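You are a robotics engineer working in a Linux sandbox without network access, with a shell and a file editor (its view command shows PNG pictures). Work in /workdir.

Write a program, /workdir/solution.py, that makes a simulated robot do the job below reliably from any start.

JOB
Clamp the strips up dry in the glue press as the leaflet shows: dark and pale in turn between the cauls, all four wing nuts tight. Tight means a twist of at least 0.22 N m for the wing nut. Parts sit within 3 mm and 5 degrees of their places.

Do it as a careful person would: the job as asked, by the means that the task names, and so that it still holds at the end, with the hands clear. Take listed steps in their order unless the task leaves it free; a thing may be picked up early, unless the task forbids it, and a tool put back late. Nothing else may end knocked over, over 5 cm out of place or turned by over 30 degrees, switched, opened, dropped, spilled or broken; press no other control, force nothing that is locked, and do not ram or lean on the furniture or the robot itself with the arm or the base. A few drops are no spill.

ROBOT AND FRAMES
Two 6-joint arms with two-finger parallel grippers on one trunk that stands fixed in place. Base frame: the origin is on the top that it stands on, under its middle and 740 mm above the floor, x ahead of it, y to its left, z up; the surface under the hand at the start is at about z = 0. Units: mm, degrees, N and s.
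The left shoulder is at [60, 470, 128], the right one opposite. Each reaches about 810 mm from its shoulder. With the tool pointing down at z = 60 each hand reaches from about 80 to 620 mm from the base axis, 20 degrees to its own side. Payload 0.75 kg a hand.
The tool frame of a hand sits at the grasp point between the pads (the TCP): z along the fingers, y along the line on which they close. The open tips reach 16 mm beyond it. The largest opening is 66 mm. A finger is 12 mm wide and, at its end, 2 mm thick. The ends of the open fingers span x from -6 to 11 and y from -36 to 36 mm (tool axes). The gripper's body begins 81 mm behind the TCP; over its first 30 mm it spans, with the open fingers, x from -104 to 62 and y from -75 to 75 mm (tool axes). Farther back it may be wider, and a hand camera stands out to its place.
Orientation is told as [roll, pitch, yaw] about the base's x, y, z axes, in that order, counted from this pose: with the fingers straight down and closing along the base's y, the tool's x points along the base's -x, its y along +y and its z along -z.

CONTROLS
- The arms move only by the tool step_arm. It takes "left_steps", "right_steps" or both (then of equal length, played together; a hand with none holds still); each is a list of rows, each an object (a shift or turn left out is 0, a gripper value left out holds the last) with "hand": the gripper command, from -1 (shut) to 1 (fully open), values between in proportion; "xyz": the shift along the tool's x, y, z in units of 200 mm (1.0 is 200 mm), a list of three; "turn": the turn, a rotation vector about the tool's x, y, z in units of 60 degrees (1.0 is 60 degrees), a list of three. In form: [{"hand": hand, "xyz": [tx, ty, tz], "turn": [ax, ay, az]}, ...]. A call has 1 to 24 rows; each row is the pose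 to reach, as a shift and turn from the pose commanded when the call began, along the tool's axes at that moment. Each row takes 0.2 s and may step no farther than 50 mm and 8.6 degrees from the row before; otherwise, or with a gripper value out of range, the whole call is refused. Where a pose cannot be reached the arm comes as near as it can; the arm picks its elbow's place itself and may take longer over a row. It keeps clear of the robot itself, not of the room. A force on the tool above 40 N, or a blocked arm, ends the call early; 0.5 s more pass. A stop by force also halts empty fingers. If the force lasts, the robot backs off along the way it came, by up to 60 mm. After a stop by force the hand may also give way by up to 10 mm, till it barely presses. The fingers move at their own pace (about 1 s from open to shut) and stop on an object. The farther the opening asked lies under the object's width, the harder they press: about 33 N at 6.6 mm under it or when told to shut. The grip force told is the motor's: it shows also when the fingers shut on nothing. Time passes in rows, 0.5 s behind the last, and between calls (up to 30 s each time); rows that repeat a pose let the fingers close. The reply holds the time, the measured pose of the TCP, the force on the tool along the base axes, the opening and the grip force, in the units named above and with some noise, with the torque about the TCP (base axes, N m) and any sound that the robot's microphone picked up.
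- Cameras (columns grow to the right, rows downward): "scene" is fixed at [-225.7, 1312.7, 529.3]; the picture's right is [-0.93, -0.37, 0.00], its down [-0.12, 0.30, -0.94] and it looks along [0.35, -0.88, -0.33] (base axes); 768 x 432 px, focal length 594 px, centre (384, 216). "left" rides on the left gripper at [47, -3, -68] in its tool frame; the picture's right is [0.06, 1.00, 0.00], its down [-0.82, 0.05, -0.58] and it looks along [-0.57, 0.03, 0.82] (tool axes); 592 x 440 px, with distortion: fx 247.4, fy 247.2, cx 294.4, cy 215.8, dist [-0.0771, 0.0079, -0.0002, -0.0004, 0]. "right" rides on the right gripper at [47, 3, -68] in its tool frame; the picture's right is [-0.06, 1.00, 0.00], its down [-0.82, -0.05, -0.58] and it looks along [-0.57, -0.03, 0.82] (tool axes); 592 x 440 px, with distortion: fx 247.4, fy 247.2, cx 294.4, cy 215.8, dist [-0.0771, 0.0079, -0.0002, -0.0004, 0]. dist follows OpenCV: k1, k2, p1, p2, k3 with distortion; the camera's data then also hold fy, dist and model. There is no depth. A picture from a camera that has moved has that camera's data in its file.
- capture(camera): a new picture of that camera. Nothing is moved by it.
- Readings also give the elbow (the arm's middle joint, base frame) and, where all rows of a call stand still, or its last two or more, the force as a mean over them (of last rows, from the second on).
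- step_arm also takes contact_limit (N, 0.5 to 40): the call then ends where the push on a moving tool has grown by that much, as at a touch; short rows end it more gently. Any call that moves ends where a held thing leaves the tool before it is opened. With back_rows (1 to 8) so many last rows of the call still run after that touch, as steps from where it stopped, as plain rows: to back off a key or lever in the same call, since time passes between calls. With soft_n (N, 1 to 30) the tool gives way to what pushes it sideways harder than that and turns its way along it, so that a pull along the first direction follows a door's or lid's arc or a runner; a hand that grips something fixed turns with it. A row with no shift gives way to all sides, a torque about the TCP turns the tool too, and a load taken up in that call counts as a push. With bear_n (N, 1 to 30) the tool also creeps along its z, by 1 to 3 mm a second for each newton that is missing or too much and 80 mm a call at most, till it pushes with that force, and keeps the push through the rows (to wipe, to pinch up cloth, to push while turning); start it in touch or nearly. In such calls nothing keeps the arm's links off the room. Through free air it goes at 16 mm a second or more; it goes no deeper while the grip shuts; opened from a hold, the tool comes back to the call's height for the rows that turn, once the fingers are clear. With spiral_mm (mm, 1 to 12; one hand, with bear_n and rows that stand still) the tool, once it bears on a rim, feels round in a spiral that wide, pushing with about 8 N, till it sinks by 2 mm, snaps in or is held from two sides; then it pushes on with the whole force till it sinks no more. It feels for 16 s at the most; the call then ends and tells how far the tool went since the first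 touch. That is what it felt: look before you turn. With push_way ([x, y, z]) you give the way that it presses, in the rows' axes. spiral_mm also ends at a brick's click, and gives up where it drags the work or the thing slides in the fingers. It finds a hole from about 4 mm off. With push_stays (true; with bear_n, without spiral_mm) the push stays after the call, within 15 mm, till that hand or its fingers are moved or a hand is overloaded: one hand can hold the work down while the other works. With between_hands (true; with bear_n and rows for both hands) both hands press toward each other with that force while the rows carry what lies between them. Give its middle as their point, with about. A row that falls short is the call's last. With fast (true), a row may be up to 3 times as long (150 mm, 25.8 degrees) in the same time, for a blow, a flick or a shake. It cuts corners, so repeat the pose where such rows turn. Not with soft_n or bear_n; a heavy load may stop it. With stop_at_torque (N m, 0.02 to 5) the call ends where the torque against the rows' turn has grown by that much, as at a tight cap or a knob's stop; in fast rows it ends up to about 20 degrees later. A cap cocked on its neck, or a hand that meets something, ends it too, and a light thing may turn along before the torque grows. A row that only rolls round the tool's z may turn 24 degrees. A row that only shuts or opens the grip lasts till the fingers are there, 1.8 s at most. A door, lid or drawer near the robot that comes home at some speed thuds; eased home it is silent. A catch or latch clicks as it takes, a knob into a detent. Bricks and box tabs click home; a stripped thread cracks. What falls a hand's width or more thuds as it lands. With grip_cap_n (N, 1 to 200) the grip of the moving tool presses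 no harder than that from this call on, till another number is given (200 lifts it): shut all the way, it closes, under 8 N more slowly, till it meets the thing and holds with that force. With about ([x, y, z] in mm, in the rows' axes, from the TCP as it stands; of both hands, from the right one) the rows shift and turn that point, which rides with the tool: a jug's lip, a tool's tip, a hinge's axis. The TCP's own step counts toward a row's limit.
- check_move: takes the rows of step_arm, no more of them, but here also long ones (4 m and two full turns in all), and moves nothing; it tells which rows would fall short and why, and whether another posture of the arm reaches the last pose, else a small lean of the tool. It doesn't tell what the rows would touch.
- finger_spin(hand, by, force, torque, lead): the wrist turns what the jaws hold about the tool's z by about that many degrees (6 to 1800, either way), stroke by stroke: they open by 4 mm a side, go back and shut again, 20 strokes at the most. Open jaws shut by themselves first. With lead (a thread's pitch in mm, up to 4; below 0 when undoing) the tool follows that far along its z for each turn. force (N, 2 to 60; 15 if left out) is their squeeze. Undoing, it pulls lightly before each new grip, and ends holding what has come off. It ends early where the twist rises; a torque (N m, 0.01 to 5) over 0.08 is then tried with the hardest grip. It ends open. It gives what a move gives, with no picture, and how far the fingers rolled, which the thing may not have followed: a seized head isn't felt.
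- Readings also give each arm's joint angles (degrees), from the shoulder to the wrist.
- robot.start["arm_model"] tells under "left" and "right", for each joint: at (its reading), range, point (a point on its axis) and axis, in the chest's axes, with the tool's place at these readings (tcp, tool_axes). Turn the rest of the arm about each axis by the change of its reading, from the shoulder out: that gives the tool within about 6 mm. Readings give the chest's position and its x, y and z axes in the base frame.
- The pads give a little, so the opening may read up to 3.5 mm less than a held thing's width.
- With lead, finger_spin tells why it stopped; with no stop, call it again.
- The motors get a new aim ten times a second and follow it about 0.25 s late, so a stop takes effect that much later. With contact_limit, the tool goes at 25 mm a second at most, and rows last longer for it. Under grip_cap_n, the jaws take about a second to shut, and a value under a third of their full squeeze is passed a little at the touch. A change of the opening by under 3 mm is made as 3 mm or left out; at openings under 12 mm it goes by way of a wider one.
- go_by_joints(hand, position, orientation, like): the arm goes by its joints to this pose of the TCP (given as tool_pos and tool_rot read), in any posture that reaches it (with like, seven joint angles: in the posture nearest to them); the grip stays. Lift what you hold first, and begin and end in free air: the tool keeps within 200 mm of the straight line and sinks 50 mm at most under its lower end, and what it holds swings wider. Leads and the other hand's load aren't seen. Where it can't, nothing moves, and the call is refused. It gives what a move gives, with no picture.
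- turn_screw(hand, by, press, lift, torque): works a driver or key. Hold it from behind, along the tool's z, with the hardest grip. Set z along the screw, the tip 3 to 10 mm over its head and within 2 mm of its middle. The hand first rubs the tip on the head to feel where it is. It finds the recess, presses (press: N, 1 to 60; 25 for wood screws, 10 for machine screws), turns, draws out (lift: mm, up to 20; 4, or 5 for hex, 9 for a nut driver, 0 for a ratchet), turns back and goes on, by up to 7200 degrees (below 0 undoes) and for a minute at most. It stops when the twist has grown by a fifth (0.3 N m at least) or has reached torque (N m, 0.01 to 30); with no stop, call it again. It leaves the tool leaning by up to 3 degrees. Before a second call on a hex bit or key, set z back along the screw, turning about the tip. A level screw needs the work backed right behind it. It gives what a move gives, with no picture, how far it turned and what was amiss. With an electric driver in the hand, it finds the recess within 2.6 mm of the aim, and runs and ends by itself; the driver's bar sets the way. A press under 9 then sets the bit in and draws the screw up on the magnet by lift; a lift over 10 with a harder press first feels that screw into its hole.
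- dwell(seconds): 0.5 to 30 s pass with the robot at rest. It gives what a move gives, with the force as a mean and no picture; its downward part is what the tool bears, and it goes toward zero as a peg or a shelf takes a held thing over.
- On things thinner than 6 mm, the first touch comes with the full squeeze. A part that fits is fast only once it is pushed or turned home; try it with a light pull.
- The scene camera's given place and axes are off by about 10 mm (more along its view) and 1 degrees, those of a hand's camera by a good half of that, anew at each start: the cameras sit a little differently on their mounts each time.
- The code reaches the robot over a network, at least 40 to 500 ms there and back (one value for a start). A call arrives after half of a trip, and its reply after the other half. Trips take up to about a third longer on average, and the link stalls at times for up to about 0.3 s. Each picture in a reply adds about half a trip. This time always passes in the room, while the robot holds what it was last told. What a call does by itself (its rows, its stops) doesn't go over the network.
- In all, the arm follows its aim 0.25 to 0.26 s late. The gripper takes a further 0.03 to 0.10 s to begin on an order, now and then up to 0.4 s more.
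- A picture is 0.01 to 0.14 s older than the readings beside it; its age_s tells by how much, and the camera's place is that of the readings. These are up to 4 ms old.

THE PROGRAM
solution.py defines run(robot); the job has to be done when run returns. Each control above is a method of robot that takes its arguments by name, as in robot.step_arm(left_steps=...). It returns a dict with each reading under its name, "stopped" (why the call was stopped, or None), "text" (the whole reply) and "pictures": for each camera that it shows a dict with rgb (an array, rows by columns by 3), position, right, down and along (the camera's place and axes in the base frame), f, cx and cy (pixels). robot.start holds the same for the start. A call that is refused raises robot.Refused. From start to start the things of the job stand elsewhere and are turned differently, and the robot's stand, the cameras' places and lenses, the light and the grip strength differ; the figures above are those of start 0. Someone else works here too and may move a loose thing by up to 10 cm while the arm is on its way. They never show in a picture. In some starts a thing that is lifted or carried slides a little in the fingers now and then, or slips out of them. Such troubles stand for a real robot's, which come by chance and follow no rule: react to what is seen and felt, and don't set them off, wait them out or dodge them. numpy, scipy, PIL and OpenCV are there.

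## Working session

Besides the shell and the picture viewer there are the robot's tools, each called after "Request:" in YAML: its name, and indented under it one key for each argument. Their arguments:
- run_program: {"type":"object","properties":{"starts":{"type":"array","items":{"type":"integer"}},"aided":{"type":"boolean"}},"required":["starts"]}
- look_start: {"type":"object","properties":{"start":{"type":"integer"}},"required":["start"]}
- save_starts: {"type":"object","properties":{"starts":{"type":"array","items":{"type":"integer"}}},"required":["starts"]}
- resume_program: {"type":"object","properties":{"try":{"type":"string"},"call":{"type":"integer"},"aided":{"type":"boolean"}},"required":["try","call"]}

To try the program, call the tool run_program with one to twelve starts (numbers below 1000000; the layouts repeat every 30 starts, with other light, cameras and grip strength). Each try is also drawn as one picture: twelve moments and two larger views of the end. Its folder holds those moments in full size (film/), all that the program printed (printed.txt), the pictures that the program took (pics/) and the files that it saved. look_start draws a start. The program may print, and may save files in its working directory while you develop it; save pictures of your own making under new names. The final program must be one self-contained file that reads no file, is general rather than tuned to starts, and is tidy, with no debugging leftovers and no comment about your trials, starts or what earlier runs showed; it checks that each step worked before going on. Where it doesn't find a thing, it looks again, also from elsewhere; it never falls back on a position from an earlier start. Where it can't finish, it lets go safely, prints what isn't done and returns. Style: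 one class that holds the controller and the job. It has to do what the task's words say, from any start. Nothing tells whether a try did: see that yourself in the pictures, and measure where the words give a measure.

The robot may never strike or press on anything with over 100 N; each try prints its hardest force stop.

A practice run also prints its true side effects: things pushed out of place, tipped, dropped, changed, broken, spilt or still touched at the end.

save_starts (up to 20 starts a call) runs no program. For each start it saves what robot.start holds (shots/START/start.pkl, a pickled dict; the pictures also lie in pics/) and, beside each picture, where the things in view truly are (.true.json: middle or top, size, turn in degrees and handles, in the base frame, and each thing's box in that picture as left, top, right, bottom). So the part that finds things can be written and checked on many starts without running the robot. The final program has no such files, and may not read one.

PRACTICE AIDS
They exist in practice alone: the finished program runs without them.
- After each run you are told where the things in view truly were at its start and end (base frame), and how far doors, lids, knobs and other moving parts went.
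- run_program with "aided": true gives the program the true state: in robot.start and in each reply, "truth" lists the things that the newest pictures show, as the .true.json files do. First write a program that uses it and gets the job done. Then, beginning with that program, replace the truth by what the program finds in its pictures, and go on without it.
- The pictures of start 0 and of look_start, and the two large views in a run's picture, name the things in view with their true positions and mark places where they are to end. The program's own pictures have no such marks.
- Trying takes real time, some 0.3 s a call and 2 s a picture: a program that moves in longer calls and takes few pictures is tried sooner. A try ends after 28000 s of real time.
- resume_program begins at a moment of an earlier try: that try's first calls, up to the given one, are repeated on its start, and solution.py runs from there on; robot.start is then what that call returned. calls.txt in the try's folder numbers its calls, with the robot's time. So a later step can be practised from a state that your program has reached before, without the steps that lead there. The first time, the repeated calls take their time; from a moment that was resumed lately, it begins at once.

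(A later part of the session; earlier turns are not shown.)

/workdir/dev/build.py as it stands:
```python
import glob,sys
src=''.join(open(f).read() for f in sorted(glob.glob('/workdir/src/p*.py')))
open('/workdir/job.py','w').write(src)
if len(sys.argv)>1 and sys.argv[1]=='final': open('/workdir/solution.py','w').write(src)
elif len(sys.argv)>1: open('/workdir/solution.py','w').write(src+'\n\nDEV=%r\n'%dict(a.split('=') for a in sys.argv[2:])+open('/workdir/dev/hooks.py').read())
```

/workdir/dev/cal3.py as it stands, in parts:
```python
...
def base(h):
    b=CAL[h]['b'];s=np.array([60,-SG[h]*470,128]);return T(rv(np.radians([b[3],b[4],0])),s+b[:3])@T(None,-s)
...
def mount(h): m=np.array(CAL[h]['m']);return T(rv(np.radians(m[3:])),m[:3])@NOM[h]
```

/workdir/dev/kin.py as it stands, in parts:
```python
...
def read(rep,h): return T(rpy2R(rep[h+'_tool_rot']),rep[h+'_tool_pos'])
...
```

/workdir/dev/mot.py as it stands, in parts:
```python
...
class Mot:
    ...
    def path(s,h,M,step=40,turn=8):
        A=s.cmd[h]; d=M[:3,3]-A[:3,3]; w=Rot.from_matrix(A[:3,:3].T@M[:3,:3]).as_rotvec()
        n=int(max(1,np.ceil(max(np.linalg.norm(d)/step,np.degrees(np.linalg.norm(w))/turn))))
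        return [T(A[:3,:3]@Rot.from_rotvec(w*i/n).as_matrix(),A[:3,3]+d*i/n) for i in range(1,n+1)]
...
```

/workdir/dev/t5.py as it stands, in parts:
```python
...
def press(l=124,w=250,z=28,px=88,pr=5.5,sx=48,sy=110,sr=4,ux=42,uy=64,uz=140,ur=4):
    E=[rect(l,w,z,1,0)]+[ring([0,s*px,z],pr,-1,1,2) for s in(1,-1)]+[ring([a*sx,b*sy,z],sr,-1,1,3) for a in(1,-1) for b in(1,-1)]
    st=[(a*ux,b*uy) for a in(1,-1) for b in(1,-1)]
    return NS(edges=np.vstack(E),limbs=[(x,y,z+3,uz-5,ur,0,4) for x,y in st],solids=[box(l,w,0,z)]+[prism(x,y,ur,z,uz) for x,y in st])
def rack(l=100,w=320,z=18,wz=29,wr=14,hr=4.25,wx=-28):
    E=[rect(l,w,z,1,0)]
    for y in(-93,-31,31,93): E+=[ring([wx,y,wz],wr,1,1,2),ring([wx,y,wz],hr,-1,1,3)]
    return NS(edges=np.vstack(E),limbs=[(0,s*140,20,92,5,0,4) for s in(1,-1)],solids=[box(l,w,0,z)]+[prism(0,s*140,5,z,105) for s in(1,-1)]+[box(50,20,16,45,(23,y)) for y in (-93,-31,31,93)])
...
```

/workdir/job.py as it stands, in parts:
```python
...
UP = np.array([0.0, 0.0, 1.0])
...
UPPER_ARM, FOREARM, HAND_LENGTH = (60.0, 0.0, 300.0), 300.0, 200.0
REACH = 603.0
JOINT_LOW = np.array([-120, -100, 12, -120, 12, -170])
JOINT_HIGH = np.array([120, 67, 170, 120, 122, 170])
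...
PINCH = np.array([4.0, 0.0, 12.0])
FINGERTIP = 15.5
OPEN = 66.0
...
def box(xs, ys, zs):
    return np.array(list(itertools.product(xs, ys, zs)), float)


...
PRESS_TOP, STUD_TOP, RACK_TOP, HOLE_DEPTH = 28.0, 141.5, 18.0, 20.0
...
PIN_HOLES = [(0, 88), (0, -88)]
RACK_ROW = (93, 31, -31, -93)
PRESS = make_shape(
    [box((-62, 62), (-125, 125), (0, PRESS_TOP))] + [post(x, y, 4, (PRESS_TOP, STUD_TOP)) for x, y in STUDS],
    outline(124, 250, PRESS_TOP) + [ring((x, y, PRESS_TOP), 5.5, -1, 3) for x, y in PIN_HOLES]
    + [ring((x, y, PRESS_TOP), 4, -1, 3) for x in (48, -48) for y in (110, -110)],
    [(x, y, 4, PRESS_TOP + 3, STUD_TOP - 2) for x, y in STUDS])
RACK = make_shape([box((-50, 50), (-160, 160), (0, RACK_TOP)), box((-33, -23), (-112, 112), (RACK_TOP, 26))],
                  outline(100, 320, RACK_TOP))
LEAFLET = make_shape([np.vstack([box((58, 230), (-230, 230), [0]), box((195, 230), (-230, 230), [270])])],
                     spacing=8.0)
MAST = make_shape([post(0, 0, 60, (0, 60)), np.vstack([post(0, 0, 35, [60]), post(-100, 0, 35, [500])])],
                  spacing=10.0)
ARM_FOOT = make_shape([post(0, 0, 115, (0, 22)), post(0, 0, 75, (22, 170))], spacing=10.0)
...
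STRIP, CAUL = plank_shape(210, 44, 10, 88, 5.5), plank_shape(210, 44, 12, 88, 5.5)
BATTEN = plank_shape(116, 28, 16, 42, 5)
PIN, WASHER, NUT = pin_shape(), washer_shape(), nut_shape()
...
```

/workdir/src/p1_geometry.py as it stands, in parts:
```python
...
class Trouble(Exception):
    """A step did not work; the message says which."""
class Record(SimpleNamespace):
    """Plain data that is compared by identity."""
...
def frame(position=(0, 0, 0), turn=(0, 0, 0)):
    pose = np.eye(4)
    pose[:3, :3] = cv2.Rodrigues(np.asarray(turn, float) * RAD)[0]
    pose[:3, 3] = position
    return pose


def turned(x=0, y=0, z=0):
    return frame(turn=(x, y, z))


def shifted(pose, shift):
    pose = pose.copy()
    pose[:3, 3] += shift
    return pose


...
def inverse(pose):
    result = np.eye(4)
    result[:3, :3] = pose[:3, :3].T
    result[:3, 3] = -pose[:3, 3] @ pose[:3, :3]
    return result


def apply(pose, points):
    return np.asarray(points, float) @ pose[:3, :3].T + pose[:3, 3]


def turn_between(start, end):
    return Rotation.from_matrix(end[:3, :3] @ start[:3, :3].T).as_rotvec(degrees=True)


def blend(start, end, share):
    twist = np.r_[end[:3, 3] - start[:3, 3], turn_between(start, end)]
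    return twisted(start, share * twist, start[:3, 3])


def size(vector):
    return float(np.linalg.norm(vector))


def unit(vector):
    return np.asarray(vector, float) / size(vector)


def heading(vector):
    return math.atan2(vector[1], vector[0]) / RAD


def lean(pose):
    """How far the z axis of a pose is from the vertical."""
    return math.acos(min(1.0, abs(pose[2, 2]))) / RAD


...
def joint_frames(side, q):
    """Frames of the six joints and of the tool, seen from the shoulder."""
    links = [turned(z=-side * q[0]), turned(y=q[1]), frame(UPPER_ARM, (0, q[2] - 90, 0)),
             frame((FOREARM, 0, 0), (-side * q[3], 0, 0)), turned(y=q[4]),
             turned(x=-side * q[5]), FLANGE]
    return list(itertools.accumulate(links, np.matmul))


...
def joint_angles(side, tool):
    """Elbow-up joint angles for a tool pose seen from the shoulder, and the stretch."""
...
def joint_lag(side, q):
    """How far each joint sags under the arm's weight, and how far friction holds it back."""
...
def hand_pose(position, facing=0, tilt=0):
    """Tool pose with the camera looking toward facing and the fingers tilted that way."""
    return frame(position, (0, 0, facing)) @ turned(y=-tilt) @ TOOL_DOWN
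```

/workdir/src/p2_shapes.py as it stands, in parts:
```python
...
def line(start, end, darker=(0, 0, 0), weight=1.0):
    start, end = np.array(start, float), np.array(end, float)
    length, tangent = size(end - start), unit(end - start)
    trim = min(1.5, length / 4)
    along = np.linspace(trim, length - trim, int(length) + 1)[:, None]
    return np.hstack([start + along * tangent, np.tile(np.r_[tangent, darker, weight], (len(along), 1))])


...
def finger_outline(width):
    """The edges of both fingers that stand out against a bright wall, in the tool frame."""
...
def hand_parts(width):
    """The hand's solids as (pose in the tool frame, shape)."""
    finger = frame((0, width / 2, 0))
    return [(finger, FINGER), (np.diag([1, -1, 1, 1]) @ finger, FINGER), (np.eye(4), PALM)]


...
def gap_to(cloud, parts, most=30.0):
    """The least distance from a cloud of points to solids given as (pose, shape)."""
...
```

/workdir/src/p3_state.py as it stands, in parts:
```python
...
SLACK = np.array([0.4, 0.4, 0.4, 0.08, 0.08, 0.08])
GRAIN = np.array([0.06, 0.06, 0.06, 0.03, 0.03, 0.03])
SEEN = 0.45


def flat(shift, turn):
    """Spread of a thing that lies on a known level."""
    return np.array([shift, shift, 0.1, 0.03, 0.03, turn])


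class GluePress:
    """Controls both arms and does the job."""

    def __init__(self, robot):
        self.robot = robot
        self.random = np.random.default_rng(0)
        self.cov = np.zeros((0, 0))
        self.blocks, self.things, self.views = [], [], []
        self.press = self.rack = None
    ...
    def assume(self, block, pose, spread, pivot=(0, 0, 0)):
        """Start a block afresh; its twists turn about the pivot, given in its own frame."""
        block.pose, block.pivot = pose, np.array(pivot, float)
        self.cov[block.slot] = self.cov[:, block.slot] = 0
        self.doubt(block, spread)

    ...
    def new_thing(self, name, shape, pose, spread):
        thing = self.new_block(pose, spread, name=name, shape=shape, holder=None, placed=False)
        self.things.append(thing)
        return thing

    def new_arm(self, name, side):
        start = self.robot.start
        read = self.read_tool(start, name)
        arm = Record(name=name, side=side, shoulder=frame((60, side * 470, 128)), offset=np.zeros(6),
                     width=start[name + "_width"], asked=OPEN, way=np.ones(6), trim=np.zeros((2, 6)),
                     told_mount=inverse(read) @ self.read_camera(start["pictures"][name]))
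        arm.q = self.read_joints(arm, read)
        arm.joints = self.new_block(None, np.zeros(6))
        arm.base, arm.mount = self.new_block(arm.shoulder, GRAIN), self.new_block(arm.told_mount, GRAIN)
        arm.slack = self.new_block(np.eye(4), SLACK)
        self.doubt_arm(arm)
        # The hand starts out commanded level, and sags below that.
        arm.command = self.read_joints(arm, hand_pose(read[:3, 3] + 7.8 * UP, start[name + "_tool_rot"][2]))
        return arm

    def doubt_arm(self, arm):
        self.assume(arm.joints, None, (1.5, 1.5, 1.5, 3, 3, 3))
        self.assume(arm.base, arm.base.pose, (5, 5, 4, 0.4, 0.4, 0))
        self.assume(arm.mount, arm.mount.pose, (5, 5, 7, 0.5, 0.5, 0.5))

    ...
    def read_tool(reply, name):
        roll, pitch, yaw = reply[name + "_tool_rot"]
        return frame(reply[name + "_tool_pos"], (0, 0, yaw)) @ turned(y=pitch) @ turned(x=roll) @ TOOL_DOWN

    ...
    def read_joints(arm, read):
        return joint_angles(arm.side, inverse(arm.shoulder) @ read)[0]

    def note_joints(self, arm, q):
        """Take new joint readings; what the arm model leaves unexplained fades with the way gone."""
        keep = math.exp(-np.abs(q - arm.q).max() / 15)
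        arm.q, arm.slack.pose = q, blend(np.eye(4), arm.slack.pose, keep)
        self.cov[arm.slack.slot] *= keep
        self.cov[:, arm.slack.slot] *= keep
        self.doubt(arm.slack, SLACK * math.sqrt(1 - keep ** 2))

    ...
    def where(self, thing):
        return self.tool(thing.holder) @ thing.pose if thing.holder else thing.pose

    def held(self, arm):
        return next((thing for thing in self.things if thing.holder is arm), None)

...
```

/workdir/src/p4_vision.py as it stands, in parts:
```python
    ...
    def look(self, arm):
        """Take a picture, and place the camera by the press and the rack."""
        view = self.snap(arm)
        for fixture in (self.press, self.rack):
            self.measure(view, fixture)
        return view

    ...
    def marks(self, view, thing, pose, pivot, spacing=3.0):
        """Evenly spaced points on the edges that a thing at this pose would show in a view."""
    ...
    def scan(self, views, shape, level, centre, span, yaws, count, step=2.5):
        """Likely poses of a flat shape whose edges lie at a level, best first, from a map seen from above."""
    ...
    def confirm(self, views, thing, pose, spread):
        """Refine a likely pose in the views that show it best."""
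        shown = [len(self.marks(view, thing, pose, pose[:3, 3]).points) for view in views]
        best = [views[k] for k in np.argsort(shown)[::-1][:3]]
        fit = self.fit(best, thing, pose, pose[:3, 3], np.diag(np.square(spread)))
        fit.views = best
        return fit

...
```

```bash
cd /workdir/src; cat > p5_motion.py <<'E'
    # -------------------------------------------------------------- motion

    def other(self, arm):
        return self.arms[arm is self.arms[0]]

    @staticmethod
    def solve(arm, tool):
        """Joint readings at which the tool truly is at a pose (None if out of reach), and the stretch."""
        q, stretch = joint_angles(arm.side, inverse(arm.base.pose) @ tool @ inverse(arm.slack.pose))
        q = q - arm.offset
        return q if stretch < REACH and (q > JOINT_LOW).all() and (q < JOINT_HIGH).all() else None, stretch

    def joints_for(self, arm, tool):
        q = self.solve(arm, tool)[0]
        if q is None:
            raise Trouble("a pose is out of reach")
        return q

    def strain(self, arm, tool):
        """How awkward a pose is for an arm; infinite if it leaves no reserve."""
        q, stretch = self.solve(arm, tool)
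        if q is None or stretch > REACH - 4 or min((q - JOINT_LOW).min(), (JOINT_HIGH - q).min()) < 5:
            return math.inf
        return (max(0, stretch - 560) / 22) ** 2 + (q[3] / 50) ** 2 + (q[5] / 130) ** 2

    def send(self, arm, commands, width=None, **options):
        """Play commanded joint angles, one set to a row; return why that stopped early, if it did."""
        for first in range(0, len(commands), 24):
            start, rows = inverse(joint_frames(arm.side, arm.command)[-1]), []
            for q in commands[first:first + 24]:
                step = start @ joint_frames(arm.side, q)[-1]
                rows.append({"xyz": (step[:3, 3] / 200).tolist(), "turn": (turn_between(np.eye(4), step) / 60).tolist()})
            if width is not None:
                arm.asked, rows[0]["hand"] = width, 2 * min(width, OPEN) / OPEN - 1
            reply = self.robot.step_arm(**{arm.name + "_steps": rows}, **options)
            arm.command, arm.width, arm.reply = q, reply[arm.name + "_width"], reply
            self.note_joints(arm, self.read_joints(arm, self.read_tool(reply, arm.name)))
            if reply["stopped"]:
                arm.command, arm.trim = arm.q - joint_lag(arm.side, arm.q)[0], np.zeros((2, 6))
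                return reply["stopped"]
        return None

    @staticmethod
    def lead(arm, q):
        """How far the command has to be ahead of the joints, going the way they last went."""
        sag, friction = joint_lag(arm.side, q)
        return arm.way * friction - sag + np.where(arm.way > 0, *arm.trim)

    @staticmethod
    def paced(arm, commands, speed):
        """Rows along a string of commands that start and end gently; speed is in mm a row."""
        commands = np.array(commands)
        poses = [joint_frames(arm.side, q)[-1] for q in commands]
        effort = np.cumsum([0] + [max(size(b[:3, 3] - a[:3, 3]), 5.4 * size(turn_between(a, b)), 1e-3) / speed
                                  for a, b in zip(poses, poses[1:])])
        for count in itertools.count(2):
            steps = np.minimum(1, np.minimum(np.arange(1, count + 1) / 2, np.arange(count, 0, -1) / 3))
            if steps.sum() >= effort[-1]:
                at = steps.cumsum() / steps.sum() * effort[-1]
                return list(np.array([np.interp(at, effort, joint) for joint in commands.T]).T)

    def follow(self, arm, legs, speed, width=None, free=True):
        """Take the joints through strings of readings; in free air, learn the lead from the result."""
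        rows, last = [arm.command], arm.q
        for leg in legs:
            commands = [rows[-1]]
            for q in leg:
                arm.way, last = np.where(np.abs(q - last) > 0.05, np.sign(q - last), arm.way), q
                commands.append(q + self.lead(arm, q))
            rows += self.paced(arm, commands, speed)
        stopped = self.send(arm, rows[1:] + rows[-1:] * 2, width)
        if stopped:
            raise Trouble(f"the {arm.name} arm was stopped: {stopped}")
        if free:
            share = np.where([arm.way > 0, arm.way < 0], 1.0, 0.5)
            arm.trim = np.clip(arm.trim + share * (last - arm.q), -1.5, 1.5)

    def straight(self, arm, start, end, spacing=10.0):
        count = int(max(size(end[:3, 3] - start[:3, 3]), 3 * size(turn_between(start, end))) / spacing) + 1
        return [self.joints_for(arm, blend(start, end, k / count)) for k in range(1, count + 1)]

    def glide(self, arm, tool, speed=15, width=None, free=True):
        """Move in a straight line."""
        self.follow(arm, [self.straight(arm, self.tool(arm), tool)], speed, width, free)

    def settle(self, arm, tool, tolerance, points=(PINCH,), tries=5):
        """Correct the pose till the given points of the hand are where they should be; height counts less."""
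        for attempt in range(tries + 1):
            miss = max(size(each * (1, 1, 0.5)) for each in apply(self.tool(arm), points) - apply(tool, points))
            if miss < tolerance or attempt == tries:
                return miss
            self.follow(arm, [[self.joints_for(arm, tool)]], 15)

    def set_fingers(self, arm, width):
        self.send(arm, [arm.command], width)

    def travel(self, arm, goal, width=None):
        """Go to a pose by a way that is clear of everything known."""
        if self.other(arm).at_work:
            self.park(self.other(arm))
        self.move_clear(arm, goal, width)
        arm.at_work = True

    def move_clear(self, arm, goal, width=None):
        legs = self.route(arm, goal, max(arm.width, width or 0))
        arm.trim *= 0.5
        self.follow(arm, legs, 30 if self.held(arm) else 40, width)

    def park(self, arm):
        self.move_clear(arm, hand_pose((330, arm.side * 520, 280)))
        arm.at_work = False

E
cat > p6_plan.py <<'E'
    # ------------------------------------------------------------ planning

    def obstacles(self, arm=None, but=None):
        """Points on everything that an arm has to keep off."""
        bodies = [(self.where(thing), thing.shape) for thing in self.things if thing is not but and not thing.holder]
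        bodies += [(frame((60, y, 0)), ARM_FOOT) for y in (470, -470)] + [(np.eye(4), MAST)]
        if self.press:
            bodies.append((self.rack.pose if self.rack else shifted(self.press.pose, (190, 0, 0)), LEAFLET))
        if arm:
            other = self.other(arm)
            bodies += [(self.tool(other) @ pose, shape) for pose, shape in hand_parts(other.width)]
        return np.vstack([apply(pose, shape.cloud) for pose, shape in bodies])

    @staticmethod
    def room(cloud, tool, width, load=None):
        """Clearance of the hand, and of what it holds, from a cloud and from the table."""
        parts = [(tool @ pose, shape) for pose, shape in hand_parts(width) + ([(load.pose, load.shape)] if load else [])]
        floor = min(apply(pose, shape.corners)[:, 2].min() for pose, shape in parts)
        return min(gap_to(cloud, parts), max(floor, min(3 * floor, 6)))

    def within_reach(self, arm, tool):
        """The pose drawn toward the shoulder till the arm reaches it with ease."""
        inward = unit((arm.base.pose[:3, 3] - apply(tool, (0, 0, -HAND_LENGTH))) * (1, 1, 0))
        for distance in range(0, 300, 5):
            if self.solve(arm, shifted(tool, distance * inward))[1] < REACH - 5:
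                return shifted(tool, distance * inward)
        return tool

    def route(self, arm, goal, width):
        """Legs that lead to a pose: away from the start, across, and in to the goal."""
        cloud, load, start = self.obstacles(arm), self.held(arm), self.tool(arm)
        ends = [(pose[:3, 3], self.room(cloud, pose, width, load)) for pose in (start, goal)]

        def clear(leg):
            for tool in (self.tool(arm, leg[k]) for k in self.random.permutation(len(leg))):
                needed = min(20, *(gap - 1.5 + 0.1 * size(tool[:3, 3] - at) for at, gap in ends))
                if self.room(cloud, tool, width, load) < needed:
                    return False
            return True

        def ways_out(pose):
            yield 0, [self.joints_for(arm, pose)]
            ways = [(UP, 0), (-pose[:3, 2], 5)] + [(unit(turned(z=a)[:3, 0] + 2 * UP), 60) for a in range(0, 360, 90)]
            for (way, extra), distance in itertools.product(ways, (30, 60, 100, 150, 210)):
                try:
                    top = self.within_reach(arm, shifted(pose, distance * way))
                    yield distance + extra, [self.joints_for(arm, pose)] + self.straight(arm, pose, top)
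                except Trouble:
                    continue

        outs, ins, checked = list(ways_out(start)), list(ways_out(goal)), {}
        for (_, out), (_, back) in sorted(itertools.product(outs, ins), key=lambda pair: pair[0][0] + pair[1][0]):
            for leg in (out, back):
                if id(leg) not in checked:
                    checked[id(leg)] = len(leg) == 1 or clear(leg[1:])
            if checked[id(out)] and checked[id(back)]:
                swing = np.abs(back[-1] - out[-1]) @ (9, 8, 7, 3, 4, 2)
                across = list(np.linspace(out[-1], back[-1], int(swing / 18) + 2)[1:])
                if clear(across):
                    return [leg for leg in (out[1:], across, back[-2::-1]) if leg]
        raise Trouble("no clear way for the arm")

    def viewpoint(self, arm, target, distance, facing, slant, clearance=25):
        """The free pose nearest to the one asked from which the camera has target just ahead of the fingers."""
        cloud, options = self.obstacles(arm), []
        for swing, tip, back in itertools.product(range(-180, 180, 15), range(-10, 41, 10), (1, 1.25, 1.6)):
            tool = hand_pose((0, 0, 0), facing + swing, slant + tip - 12)
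            ray = apply(tool @ turned(y=-12), UP)
            tool = shifted(tool, target - back * distance * ray - apply(tool, arm.mount.pose[:3, 3]))
            if slant + tip <= 65:
                options.append(((swing / 30) ** 2 + (tip / 12) ** 2 + 8 * (back - 1) + self.strain(arm, tool) / 2, tool))
        for cost, tool in sorted(options, key=lambda option: option[0]):
            if cost < math.inf and self.room(cloud, tool, OPEN, self.held(arm)) >= clearance:
                return cost, tool
        return math.inf, None

    def peek(self, arm, target, distance, swing=0, slant=15, facing=None):
        """Go and look at a point; swing turns the camera from the arm's own direction."""
        target = np.array(target, float)
        if facing is None:
            facing = heading(target - arm.shoulder[:3, 3]) + arm.side * swing
        tool = self.viewpoint(arm, target, distance, facing, slant)[1]
        if tool is None:
            raise Trouble("no place to look from")
        self.travel(arm, tool, None if self.held(arm) else OPEN)
        return self.look(arm) if self.rack else self.snap(arm)

    def nearest_arm(self, point):
        return min(self.arms, key=lambda arm: size(point[:2] - arm.shoulder[:2, 3]) - 40 * arm.at_work)

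    def level(self, point):
        """Height of the bare surface under a point."""
        for fixture, half, top in ((self.press, (62, 125), PRESS_TOP), (self.rack, (50, 160), RACK_TOP)):
            if (np.abs(apply(inverse(fixture.pose), point)[:2]) < half).all():
                return top
        return 0.0

    def plan(self, thing, grips, goals, arms=None):
        """The easiest arm, grip and goal for moving a thing, or None.

        A goal has the thing's pose, how far above it the thing comes in (rise), how far
        above it the thing may be let go (spare), and a cost.
        """
        cloud, level, options = self.obstacles(but=thing), self.level(thing.pose[:3, 3]), []
        for grip in grips:
            tool = thing.pose @ grip.tool
            lift = level + 1.6 - apply(tool, box((-1.3, 8.5), (-grip.opening / 2, grip.opening / 2), [FINGERTIP]))[:, 2].min()
            if tool[2, 2] > -0.5 or lift > grip.play:
                continue
            tool = shifted(tool, max(lift, 0) * UP)
            for arm in arms or self.arms:
                pick = Record(arm=arm, grip=inverse(thing.pose) @ tool, width=grip.width, opening=grip.opening, gap=None)
                cost = grip.cost + (self.strain(arm, tool) + self.strain(arm, shifted(tool, HOVER * UP))) / 2
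                for goal in goals if cost < math.inf else ():
                    end = goal.pose @ pick.grip
                    if end[2, 2] < -0.5:
                        strain = (self.strain(arm, end) + self.strain(arm, shifted(end, goal.rise * UP))) / 2
                        options.append((cost + strain + goal.cost + 0.3 * self.other(arm).at_work, pick, goal))
        best = None
        for cost, pick, goal in sorted(options, key=lambda option: option[0]):
            if cost >= (best.cost if best else math.inf):
                break
            if pick.gap is None:
                pick.gap = min(self.room(cloud, shifted(thing.pose @ pick.grip, z * UP), pick.opening) for z in (0, 12, 28))
            for fall in np.arange(0, goal.spare + 1, 4) if pick.gap > 1.2 else ():
                gap = min(self.room(cloud, shifted(goal.pose @ pick.grip, z * UP), pick.opening)
                          for z in np.linspace(fall, goal.rise, 4))
                total = cost + fall / 10 + max(0, 5 - pick.gap) + max(0, 6 - gap) / 2
                if gap > 1.2 and total < (best.cost if best else math.inf):
                    best = Record(**vars(pick), thing=thing, goal=goal, fall=fall, cost=total)
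                if gap > 6:
                    break
        return best

E
python3 - <<'E'
s=open('p3_state.py').read()
s=s.replace("asked=OPEN, way","asked=OPEN, at_work=True, way").replace("SEEN = 0.45\n","""SEEN, SURE = 0.45, 0.62
HOVER = 45.0
PLANKS = {"green caul": (CAUL, 2), "dark strip": (STRIP, 3), "pale strip": (STRIP, 3), "cross batten": (BATTEN, 2)}
LAYERS = ["green caul"] + ["dark strip", "pale strip"] * 3 + ["green caul"]
""")
s=s.replace('''class GluePress:''','''def make_grip(point, facing, tilt, width, opening, cost=0.0, play=0.0, about=np.eye(4)):
    """A tool pose in a thing's frame that pinches point; it may be raised by play to clear the table."""
    tool = about @ hand_pose((0, 0, 0), facing, tilt)
    return Record(tool=shifted(tool, point - apply(tool, PINCH)), width=width, opening=opening, play=play,
                  cost=cost)


def make_goal(pose, rise, spare=0.0, cost=0.0):
    return Record(pose=pose, rise=rise, spare=spare, cost=cost)


def plank_grips(shape):
    return [make_grip((along, 0, low - shape.thickness / 2), facing, tilt, shape.width, shape.width + spare,
                      (tilt / 25) ** 2 + abs(along) / 15 + (11 - spare) / 4 + (low - 4) / 3, 6)
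            for facing in (0, 180) for tilt in range(-30, 41, 5) for along in (0, -18, 18) for spare in (11, 6)
            for low in ((4, 12) if shape.thickness > 14 else (4,))]


def pin_grips():
    return [make_grip((0, 0, end * 31), facing, tilt, 10, 26, (tilt / 30) ** 2, 3.5, turned(x=90 - 90 * end))
            for end in (1, -1) for facing in range(0, 360, 15) for tilt in (0, 10, 20, 30, 40, 50)]


def washer_grips():
    return [make_grip((0, 0, 0), facing, tilt, 28, 38, (tilt / 25) ** 2, 4.5)
            for facing in range(0, 360, 10) for tilt in range(0, 36, 5)]


class GluePress:''')
open('p3_state.py','w').write(s)
E
cat > p7_find.py <<'E'
    # ------------------------------------------------------- finding things

    def find_press(self):
        stand_in = Record(shape=PRESS, slot=True, holder=None, placed=False)
        for (x, y), arm in itertools.product(((250, 0), (330, 80), (180, -80)), self.arms):
            view = self.peek(arm, (x, y + arm.side * 30, 0), 370, slant=20, facing=0)
            for pose in self.scan([view], PRESS, PRESS_TOP, (270, 0), (180, 280), np.arange(-21, 22, 3), 3, 4.0):
                fit = self.confirm([view], stand_in, pose, (6, 6, 12, 3, 3, 3))
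                if fit.match > SURE and fit.count > 80:
                    self.press = self.new_thing("press", PRESS, frame(fit.pose[:3, 3] * (1, 1, 0),
                                                (0, 0, heading(fit.pose[:, 0]))), flat(20, 4))
                    self.measure(view, self.press)
                    return [view]
        raise Trouble("the press was not found")

    def tour(self, arm):
        """Pictures of the press from all round, of the arm's side of the table, and of the fingers."""
        views, centre = [], apply(self.press.pose, (0, 0, PRESS_TOP))
        for distance, swing, slant in ((330, 50, 15), (290, -50, 15), (300, -125, 5), (290, 0, 40),
                                       (270, 135, 5), (270, 65, 30)):
            views.append(self.peek(arm, centre + (0, arm.side * 25, 0), distance, swing, slant))
            self.measure(views[-1], self.press, SURE)
        views.append(self.peek(arm, centre + (170, arm.side * 70, 0), 300, 30, 35))
        views += self.sweep(arm, 0)
        self.travel(arm, hand_pose((380, arm.side * 440, 300), tilt=50))
        for width in (18, OPEN):
            self.set_fingers(arm, width)
            views.append(self.snap(arm))
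            views[-1].fingers = True
        return views

    def sweep(self, arm, shift):
        """Pictures that cover the arm's side of the table."""
        inner = self.press.pose[1, 3] + arm.side * 220
        rows = np.linspace(inner, arm.side * 560, 3 + (arm.side * inner < 150))
        spots = [(330 + shift, y + shift, -90 * arm.side) for y in rows]
        spots += [(x + shift, rows.mean() - shift, 0) for x in (470, 230)]
        return [self.peek(arm, (x, y, 0), 370, slant=10, facing=facing + shift) for x, y, facing in spots]

    def calibrate(self, views):
        """Work the arms' errors out anew from stored views, starting from the present estimate."""
        now = [arm.q for arm in self.arms]
        for arm in self.arms:
            self.doubt_arm(arm)
        for thing in self.things:
            self.assume(thing, thing.pose, flat(8, 2))
        for view in views:
            self.note_joints(view.arm, view.q)
            if hasattr(view, "fingers"):
                fingers = Record(shape=finger_outline(view.width), slot=None, holder=view.arm, pose=np.eye(4),
                                 pivot=np.zeros(3))
                view.fingers = self.measure(view, fingers, SURE)
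            else:
                for thing in self.things:
                    self.measure(view, thing, SURE)
        for arm, q in zip(self.arms, now):
            self.note_joints(arm, q)
            self.assume(arm.slack, np.eye(4), SLACK)
        for view in views:
            view.camera = self.tool(view.arm, view.q) @ view.arm.mount.pose

    def plank_name(self, shape, colour):
        red, green, blue = colour
        if shape is BATTEN:
            return "cross batten" if red > blue + 15 else None
        if green > red:
            return "green caul"
        return "dark strip" if red - green > 1.1 * (green - blue) else "pale strip"

    def spot_planks(self, views, shape, centre, span, but=None):
        """Planks on the table that are not known yet, as (name, pose)."""
        stand_in, found = but or Record(shape=shape, slot=True, holder=None, placed=False), []
        taken = [thing.pose[:3, 3] for thing in self.things if thing is not but and not thing.holder]
        for pose in self.scan(views, shape, shape.thickness, centre, span, np.arange(0, 180, 3), 12):
            if all(size(pose[:3, 3] - point) > 20 for point in taken):
                fit = self.confirm(views, stand_in, pose, (2, 2, 1, 0.1, 0.1, 2))
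                colour = self.colour(fit.views, stand_in, fit.pose)
                if fit.match > SURE and fit.count > 40 and colour is not None:
                    taken.append(fit.pose[:3, 3])
                    found.append((self.plank_name(shape, colour), fit.pose))
        return found

    def named(self, name):
        return [thing for thing in self.things if thing.name == name]

    def survey(self):
        """Calibrate both arms and find the press, the rack and the planks."""
        for arm in self.arms:
            self.park(arm)
        views = self.find_press()
        for arm in self.arms:
            views += self.tour(arm)
        self.calibrate(views)
        table = [view for view in views if not hasattr(view, "fingers")]
        if not all(any(getattr(view, "fingers", None) for view in views if view.arm is arm) for arm in self.arms):
            raise Trouble("the fingers were not seen")
        for shift in (40, -40, None):
            for pose in () if self.rack else self.scan(table, RACK, RACK_TOP, self.press.pose[:2, 3] + (205, 0),
                                                       (100, 150), np.arange(-20, 21, 2), 1):
                fit = self.confirm(table, Record(shape=RACK, slot=True, holder=None, placed=False), pose, flat(3, 2))
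                if fit.match > SEEN:
                    self.add_rack(fit.pose)
            for shape in (STRIP, BATTEN):
                for name, pose in self.spot_planks(table, shape, (340, 0), (300, 680)):
                    if name and len(self.named(name)) < PLANKS[name][1]:
                        pose[2, 3] = PLANKS[name][0].thickness / 2
                        self.new_thing(name, PLANKS[name][0], pose, flat(2, 1))
            if self.rack and all(len(self.named(name)) == count for name, (_, count) in PLANKS.items()):
                break
            if shift is None:
                raise Trouble("not all the parts were found")
            for arm in self.arms:
                more = self.sweep(arm, shift) + [self.peek(arm, apply(self.press.pose, (130, shift, 0)), 300, shift, 25)]
                views, table = views + more, table + more
        small = [thing for thing in self.things if thing.shape.radius < 60 and thing.name not in PLANKS]
        self.things = [thing for thing in self.things if thing not in small]
        self.calibrate(views)
        self.add_small_parts()

    def add_rack(self, pose):
        self.rack = self.new_thing("rack", RACK, pose, flat(2, 1))

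    def add_small_parts(self):
        """Expect the pins, washers and nuts at their seats on the rack; each is looked for before it is taken."""
        seats = ([("guide pin", PIN, (0, y, 54)) for y in (140, -140)]
                 + [("washer", WASHER, (-28, y, 27.7)) for y in RACK_ROW]
                 + [("wing nut", NUT, (22.5, y, RACK_TOP)) for y in RACK_ROW])
        for name, shape, seat in seats:
            self.new_thing(name, shape, self.rack.pose @ frame(seat), flat(2, 0))

E
cat > p8_job.py <<'E'
    # ------------------------------------------------------------ handling

    def rest(self, thing, pose, shift=3.0, turn=3.0):
        """Expect a thing to rest at about this pose."""
        thing.holder = None
        if thing.name == "guide pin" and lean(pose) < 45:
            self.assume(thing, pose, (0.4, 0.4, 1, turn, turn, 0), (0, 0, -40 * np.sign(pose[2, 2])))
        else:
            self.assume(thing, pose, flat(shift, turn * (thing.name != "washer")))

    def fetch(self, thing, grips, goals):
        """Pick a thing up so that it can be brought to one of the goals."""
        for _ in range(4):
            plan = self.plan(thing, grips, goals)
            if not plan:
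                raise Trouble(f"no way to take the {thing.name}")
            arm, expected = plan.arm, thing.pose
            self.travel(arm, shifted(expected @ plan.grip, HOVER * UP), OPEN)
            self.rest(thing, expected)
            if not self.measure(self.look(arm), thing):
                raise Trouble(f"the {thing.name} is not where it was")
            if size(thing.pose[:3, 3] - expected[:3, 3]) < 5 and size(turn_between(expected, thing.pose)) < 6:
                break
        self.glide(arm, shifted(thing.pose @ plan.grip, 20 * UP), width=plan.opening)
        self.measure(self.look(arm), thing)
        self.settle(arm, shifted(thing.pose @ plan.grip, 16 * UP), 1.2, tries=2)
        self.glide(arm, shifted(thing.pose @ plan.grip, 3 * UP), 8)
        self.glide(arm, thing.pose @ plan.grip, 8)
        self.settle(arm, thing.pose @ plan.grip, 0.8, tries=3)
        self.set_fingers(arm, 0)
        if not -4.5 < arm.width - plan.width < 2.5:
            self.set_fingers(arm, plan.opening)
            self.glide(arm, shifted(self.tool(arm), 30 * UP))
            raise Trouble(f"the fingers missed the {thing.name}")
        thing.holder, thing.pose = arm, inverse(self.tool(arm)) @ thing.pose
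        self.glide(arm, shifted(self.tool(arm), 35 * UP), 12)
        self.check_hold(thing)
        return plan

    def check_hold(self, thing):
        """See how a thing sits in the fingers."""
        arm = thing.holder
        view = self.look(arm)
        for spread in ((1, 1, 1, 1.5, 2, 1.5), (5, 1, 5, 3, 15, 3)):
            self.assume(thing, thing.pose, spread, apply(inverse(thing.pose), PINCH))
            if self.measure(view, thing, SURE) or spread[0] > 1 and self.measure(view, thing):
                return view
        raise Trouble(f"the {thing.name} is not seen in the fingers")

    def present(self, thing, pose, tolerance):
        """Bring a held thing exactly to a pose in free air."""
        tool = pose @ inverse(thing.pose)
        self.glide(thing.holder, tool, 10)
        return self.settle(thing.holder, tool, tolerance, apply(thing.pose, thing.shape.keys))

    def lower(self, thing, pose, speed=6):
        """Lower a held thing to a pose; return how far above it the thing stays."""
        self.glide(thing.holder, pose @ inverse(thing.pose), speed, free=False)
        return self.where(thing)[2, 3] - pose[2, 3]

    def let_go(self, plan, pose, rise=25):
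        arm = plan.arm
        self.set_fingers(arm, plan.opening)
        self.rest(plan.thing, pose)
        self.glide(arm, self.within_reach(arm, shifted(self.tool(arm), rise * UP)), 12)

    # --------------------------------------------------------------- steps

    def set_pin(self, hole):
        def seat():
            return self.press.pose @ frame((*hole, PRESS_TOP - HOLE_DEPTH + 51))

        pin = min((pin for pin in self.named("guide pin") if not pin.placed),
                  key=lambda pin: size(pin.pose[:3, 3] - seat()[:3, 3]))
        goals = [make_goal(seat() @ turned(z=spin), HOLE_DEPTH + 25) for spin in range(0, 360, 15)]
        plan = self.fetch(pin, pin_grips(), goals)
        arm, spin = plan.arm, inverse(seat()) @ plan.goal.pose
        self.travel(arm, shifted(seat() @ spin, (HOLE_DEPTH + 22) * UP) @ inverse(pin.pose))
        self.check_hold(pin)
        self.present(pin, shifted(seat() @ spin, (HOLE_DEPTH + 8) * UP), 1.5)
        self.check_hold(pin)
        self.present(pin, shifted(seat() @ spin, (HOLE_DEPTH + 4) * UP), 0.7)
        for z in (8, 0, -4, -8):
            print("pin short by", self.lower(pin, shifted(seat() @ spin, z * UP)), self.where(pin)[:3, 3] - seat()[:3, 3])
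        self.let_go(plan, seat(), 35)
        pin.placed = True
        self.assume(pin, seat(), (0.4, 0.4, 4, 2, 2, 0), (0, 0, -40))
        self.measure(self.look(arm), pin)
        self.measure(self.peek(arm, apply(seat(), (0, 0, 20)), 150, 60, 45), pin)
        self.measure(self.peek(arm, apply(seat(), (0, 0, 20)), 150, -20, 45), pin)
        print("pin", pin.pose[:3, 3] - seat()[:3, 3], lean(pin.pose))

    def work(self):
        self.survey()
        for hole in PIN_HOLES:
            self.set_pin(hole)


def run(robot):
    GluePress(robot).work()
E
cat > ../dev/hooks.py <<'E'
# ---------------------------------------------------------------- dev hooks
import os, pickle, time, traceback
np.set_printoptions(precision=2, suppress=True, linewidth=200)
SHAPES = {k: v for k, v in globals().items() if isinstance(v, Record) and hasattr(v, 'cloud')}
class Pk(pickle.Pickler):
    def persistent_id(self, o):
        if isinstance(o, Record):
            for k, v in SHAPES.items():
                if o is v: return k
class Up(pickle.Unpickler):
    def persistent_load(self, k): return SHAPES[k]
    def find_class(self, m, n): return Record if n == 'Record' else super().find_class(m, n)
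import sys, types
_m = types.ModuleType('devrec'); _m.Record = Record; sys.modules['devrec'] = _m; Record.__module__ = 'devrec'
class Counted:
    def __init__(s, robot, n=0): s.r, s.n, s.start, s.Refused, s.pics, s.truth = robot, n, robot.start, robot.Refused, 0, None
    def __getattr__(s, name):
        f = getattr(s.r, name)
        def g(**kw):
            r = f(**kw); s.n += 1
            if name == 'capture': s.pics += 1
            if r.get('truth'): s.truth = r['truth']
            first = r.get('text', '').split('\nt:')[0]
            if r.get('stopped') or any(w in r.get('text', '') for w in ('short', 'sound', 'heard', 'click', 'thud', 'crack')): print(f'   [{s.n}] !! {r.get("stopped")} | {r["text"][:330]!r}')
            return r
        return g
STAGES = ('survey', 'set_pin', 'stack', 'lay_batten', 'set_washer', 'find_nuts', 'ready_nut', 'start_nut', 'tighten', 'fit_nut', 'review')
class Dev(GluePress):
    stage = 0; skip = 0; depth = 0; ov = None
    def log(s, *a): print(f'   [{s.robot.n}]', *a)
    def flush(s):
        if s.ov is not None: cv2.imwrite(s.ov[1], s.ov[2], [cv2.IMWRITE_JPEG_QUALITY, 88])
        s.ov = None
    def snap(s, arm):
        v = super().snap(arm); v.n = s.robot.n; s.flush(); os.makedirs('ov', exist_ok=True); os.makedirs('views', exist_ok=True)
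        s.ov = (v, f'ov/{v.n:04d}.jpg', cv2.resize(v.rgb[:, :, ::-1], None, fx=2, fy=2, interpolation=cv2.INTER_CUBIC))
        if s.rack and DEV.get('views', '1') == '1':
            with open(f'views/{v.n:04d}.pkl', 'wb') as f: Pk(f).dump((s.state(), v))
        return v
    def state(s): return {k: v for k, v in vars(s).items() if k not in ('robot', 'ov', 'depth', 'skip', 'stage')}
    def measure(s, view, thing, *a, **k):
        s.last_fit = None; before = s.where(thing); r = super().measure(view, thing, *a, **k); f = s.last_fit; s.last_fit = None
        if s.ov is not None and s.ov[0] is view and f is not None:
            m = s.marks(view, thing, s.where(thing) if r else f.pose, np.zeros(3))
            for u in (m.pixels + .5) * 2 - .5: cv2.circle(s.ov[2], (int(u[0] * 16), int(u[1] * 16)), 14, (0, 255, 0) if r else (0, 0, 255), -1, cv2.LINE_AA, 4)
            if s.rack and (thing not in (s.press, s.rack) or size(f.twist[:3]) > 1.5 and r or f.count > 60 and not r):
                s.log(f'see {getattr(thing, "name", "fingers")}{" held" if thing.holder else ""}: {"ok" if r else "NO"} {f.match:.2f} n{f.count} twist', f.twist)
        return r
    def fit(s, *a, **k):
        s.last_fit = super().fit(*a, **k); return s.last_fit
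    def settle(s, arm, tool, tol, *a, **k):
        n = s.robot.n; s.trace = [s.tool(arm)[:3, 3] - tool[:3, 3]]; s.tgt = tool; r = super().settle(arm, tool, tol, *a, **k)
        s.log(f'settle {s.robot.n - n} -> {r:.2f} (tol {tol})', *[np.round(t, 1) for t in s.trace]); s.trace = None; return r
    def follow(s, arm, legs, *a, **k):
        q0 = arm.q; t0 = arm.trim.copy(); super().follow(arm, legs, *a, **k)
        if getattr(s, 'trace', None): s.trace.append(s.tool(arm)[:3, 3] - s.tgt[:3, 3])
        with open('moves.txt', 'a') as f: f.write(' '.join('%.3f' % x for x in np.r_[s.robot.n, arm.side, a[0], k.get('free', a[2] if len(a) > 2 else True), q0, legs[-1][-1], arm.q, arm.command, arm.way, s.tool(arm)[:3, 3] - s.tool(arm, legs[-1][-1])[:3, 3]]) + '\n')
    def plan(s, thing, *a, **k):
        t = time.process_time(); p = super().plan(thing, *a, **k)
        if p:
            d = lambda M: f'at {M[:3,3].round()} lean {lean(M):.0f} q6 {s.solve(p.arm, M)[0][5]:.0f} str {s.solve(p.arm, M)[1]:.0f}'
            s.log(f'plan {thing.name}: {p.arm.name} cost {p.cost:.1f} gap {p.gap:.1f} fall {p.fall} open {p.opening} | {d(thing.pose @ p.grip)} -> {d(p.goal.pose @ p.grip)} ({time.process_time() - t:.1f}s)')
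        else: s.log(f'plan {thing.name}: none ({time.process_time() - t:.1f}s)')
        return p
    def set_fingers(s, arm, w):
        super().set_fingers(arm, w)
        if w == 0 and s.depth_quiet(): s.log(f'grip {arm.width} force {arm.reply[arm.name + "_grasp_force"]}')
    def depth_quiet(s): return True
def staged(name):
    def f(s, *a, **k):
        if s.depth: return getattr(GluePress, name)(s, *a, **k)
        s.stage += 1
        if s.stage <= s.skip: return
        if s.stage > int(DEV.get('last', 999)): raise KeyboardInterrupt
        print(f'== stage {s.stage} {name} {[x for x in a if not isinstance(x, Record)]} call {s.robot.n} wall {time.time() - s.t0:.0f} cpu {time.process_time():.0f}'); s.depth = 1
        try: r = getattr(GluePress, name)(s, *a, **k)
        finally: s.depth = 0
        with open(f'state_{s.stage:02d}_{s.robot.n}.pkl', 'wb') as fh: Pk(fh).dump(s.state())
        if name == 'survey':
            for a in s.arms: print(a.name, 'offset', a.offset, 'mount', a.mount.pose[:3, 3] - a.told_mount[:3, 3], 'base', a.base.pose[:3, 3] - a.shoulder[:3, 3])
            print([(t.name, *t.pose[:2, 3].round().tolist(), round(heading(t.pose[:, 0]))) for t in s.things[:12]])
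        return r
    return f
for _n in STAGES:
    if hasattr(GluePress, _n): setattr(Dev, _n, staged(_n))
def run(robot):
    if 'resume' in DEV:
        job = Dev.__new__(Dev); vars(job).update(Up(open(DEV['resume'], 'rb')).load())
        _, st, n = os.path.basename(DEV['resume'])[:-4].split('_'); job.robot = Counted(robot, int(n)); job.skip = int(st)
    else: job = Dev(Counted(robot))
    job.t0 = time.time()
    try:
        if 'exp' in DEV: exec(open(DEV['exp']).read(), dict(globals(), job=job, s=job))
        else: job.work()
    except KeyboardInterrupt: pass
    except Exception: print(traceback.format_exc()[-1500:])
    job.flush(); print(f'end: call {job.robot.n} pics {job.robot.pics} wall {time.time() - job.t0:.0f} cpu {time.process_time():.0f}')
E
cd ../dev; python3 build.py dev; python3 -c "
import sys;sys.path.insert(0,'/workdir');import solution"
```

```text
(no output)
```

Request:
run_program:
  starts: [0]

```text
start 0: the program ran to its end; ended at 106 s after 53 calls; force stops 1, the hardest at 47 N; side effects: none; picture: runs/007_start0/film.png
truly, at the start (base frame, mm): green caul middle [263.0, 175.0, 6.0], turned 1.0 degrees; dark strip middle [328.0, 257.0, 5.0], turned 3.0 degrees; pale strip middle [304.0, -261.0, 5.0], turned 4.0 degrees; dark strip middle [298.0, 332.0, 5.0], turned 5.0 degrees; pale strip middle [288.0, -334.0, 5.0], turned 0.0 degrees; dark strip middle [359.0, 498.0, 5.0], turned -117.0 degrees; pale strip middle [293.0, -448.0, 5.0], turned -152.0 degrees; green caul middle [216.0, -178.0, 6.0], turned 4.0 degrees; cross batten middle [338.0, 69.0, 8.0], turned -83.0 degrees; cross batten middle [326.0, -71.0, 8.0], turned -87.0 degrees; guide pin middle [452.0, 140.0, 54.0], turned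 -89.0 degrees; guide pin middle [455.0, -140.0, 54.0], turned -89.0 degrees; wide washer middle [425.0, 93.0, 28.0], turned -89.0 degrees; wide washer middle [426.0, 31.0, 28.0], turned -89.0 degrees; wide washer middle [426.0, -31.0, 28.0], turned -89.0 degrees; wide washer middle [427.0, -93.0, 28.0], turned -89.0 degrees
truly, at the end (base frame, mm): green caul middle [263.0, 175.0, 6.0], turned 1.0 degrees; dark strip middle [328.0, 257.0, 5.0], turned 3.0 degrees; pale strip middle [304.0, -261.0, 5.0], turned 4.0 degrees; dark strip middle [298.0, 332.0, 5.0], turned 5.0 degrees; pale strip middle [288.0, -334.0, 5.0], turned 0.0 degrees; dark strip middle [359.0, 498.0, 5.0], turned -117.0 degrees; pale strip middle [293.0, -448.0, 5.0], turned -152.0 degrees; green caul middle [216.0, -178.0, 6.0], turned 4.0 degrees; cross batten middle [338.0, 69.0, 8.0], turned -83.0 degrees; cross batten middle [326.0, -71.0, 8.0], turned -87.0 degrees; guide pin middle [452.0, 140.0, 54.0], turned -89.0 degrees; guide pin middle [455.0, -140.0, 54.0], turned -89.0 degrees; wide washer middle [425.0, 93.0, 28.0], turned -89.0 degrees; wide washer middle [426.0, 31.0, 28.0], turned -89.0 degrees; wide washer middle [426.0, -31.0, 28.0], turned -89.0 degrees; wide washer middle [427.0, -93.0, 28.0], turned -89.0 degrees
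== stage 1 survey [] call 0 wall 0 cpu 1
   [53] !! stopped in row 7 (right hand): the force on the tool passed its limit at 47 N (the readings are from after the stop); the commanded pose is now the measured one | 't: 106.4\nleft_tool_pos: [333.9, 522.0, 282.2]\nleft_tool_rot: [-0.7, -0.5, 2.4]\nleft_wrist_force: [-1.2, -0.3, -0.7]\nleft_ft_torque: [-0.02, -0.02, 0.04]\nleft_width: 65.9\nleft_grasp_force: 0.0\nleft_joint angles: [-11.3, -14.7, 0.0, 95.4, 0.8, 99.0, -8.8]\nleft_elbow: [42.1, 466.0, 432.8]\nright_tool_pos: [343.4, -538.8, 306.7]\nrigh'
", line 1276, in f
    try: r = getattr(GluePress, name)(s, *a, **k)
             ~~~~~~~~~~~~~~~~~~~~~~~~^^^^^^^^^^^^
  File "solution.py", line 1059, in survey
    views += self.tour(arm)
             ~~~~~~~~~^^^^^
  File "solution.py", line 991, in tour
    views += self.sweep(arm, 0)
             ~~~~~~~~~~^^^^^^^^
  File "solution.py", line 1005, in sweep
    return [self.peek(arm, (x, y, 0), 370, slant=10, facing=facing + shift) for x, y, facing in spots]
            ~~~~~~~~~^^^^^^^^^^^^^^^^^^^^^^^^^^^^^^^^^^^^^^^^^^^^^^^^^^^^^^
  File "solution.py", line 918, in peek
    self.travel(arm, tool, None if self.held(arm) else OPEN)
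    ~~~~~~~~~~~^^^^^^^^^^^^^^^^^^^^^^^^^^^^^^^^^^^^^^^^^^^^^
  File "solution.py", line 822, in travel
    self.move_clear(arm, goal, width)
    ~~~~~~~~~~~~~~~^^^^^^^^^^^^^^^^^^
  File "solution.py", line 828, in move_clear
    self.follow(arm, legs, 30 if self.held(arm) else 40, width)
    ~~~~~~~~~~~^^^^^^^^^^^^^^^^^^^^^^^^^^^^^^^^^^^^^^^^^^^^^^^^
  File "solution.py", line 1255, in follow
    q0 = arm.q; t0 = arm.trim.copy(); super().follow(arm, legs, *a, **k)
                                      ~~~~~~~~~~~~~~^^^^^^^^^^^^^^^^^^^^
  File "solution.py", line 794, in follow
    raise Trouble(f"the {arm.name} arm was stopped: {stopped}")
<run_path>.Trouble: the right arm was stopped: stopped in row 7 (right hand): the force on the tool passed its limit at 47 N (the readings are from after the stop); the commanded pose is now the measured one

end: call 53 pics 24 wall 48 cpu 8
```

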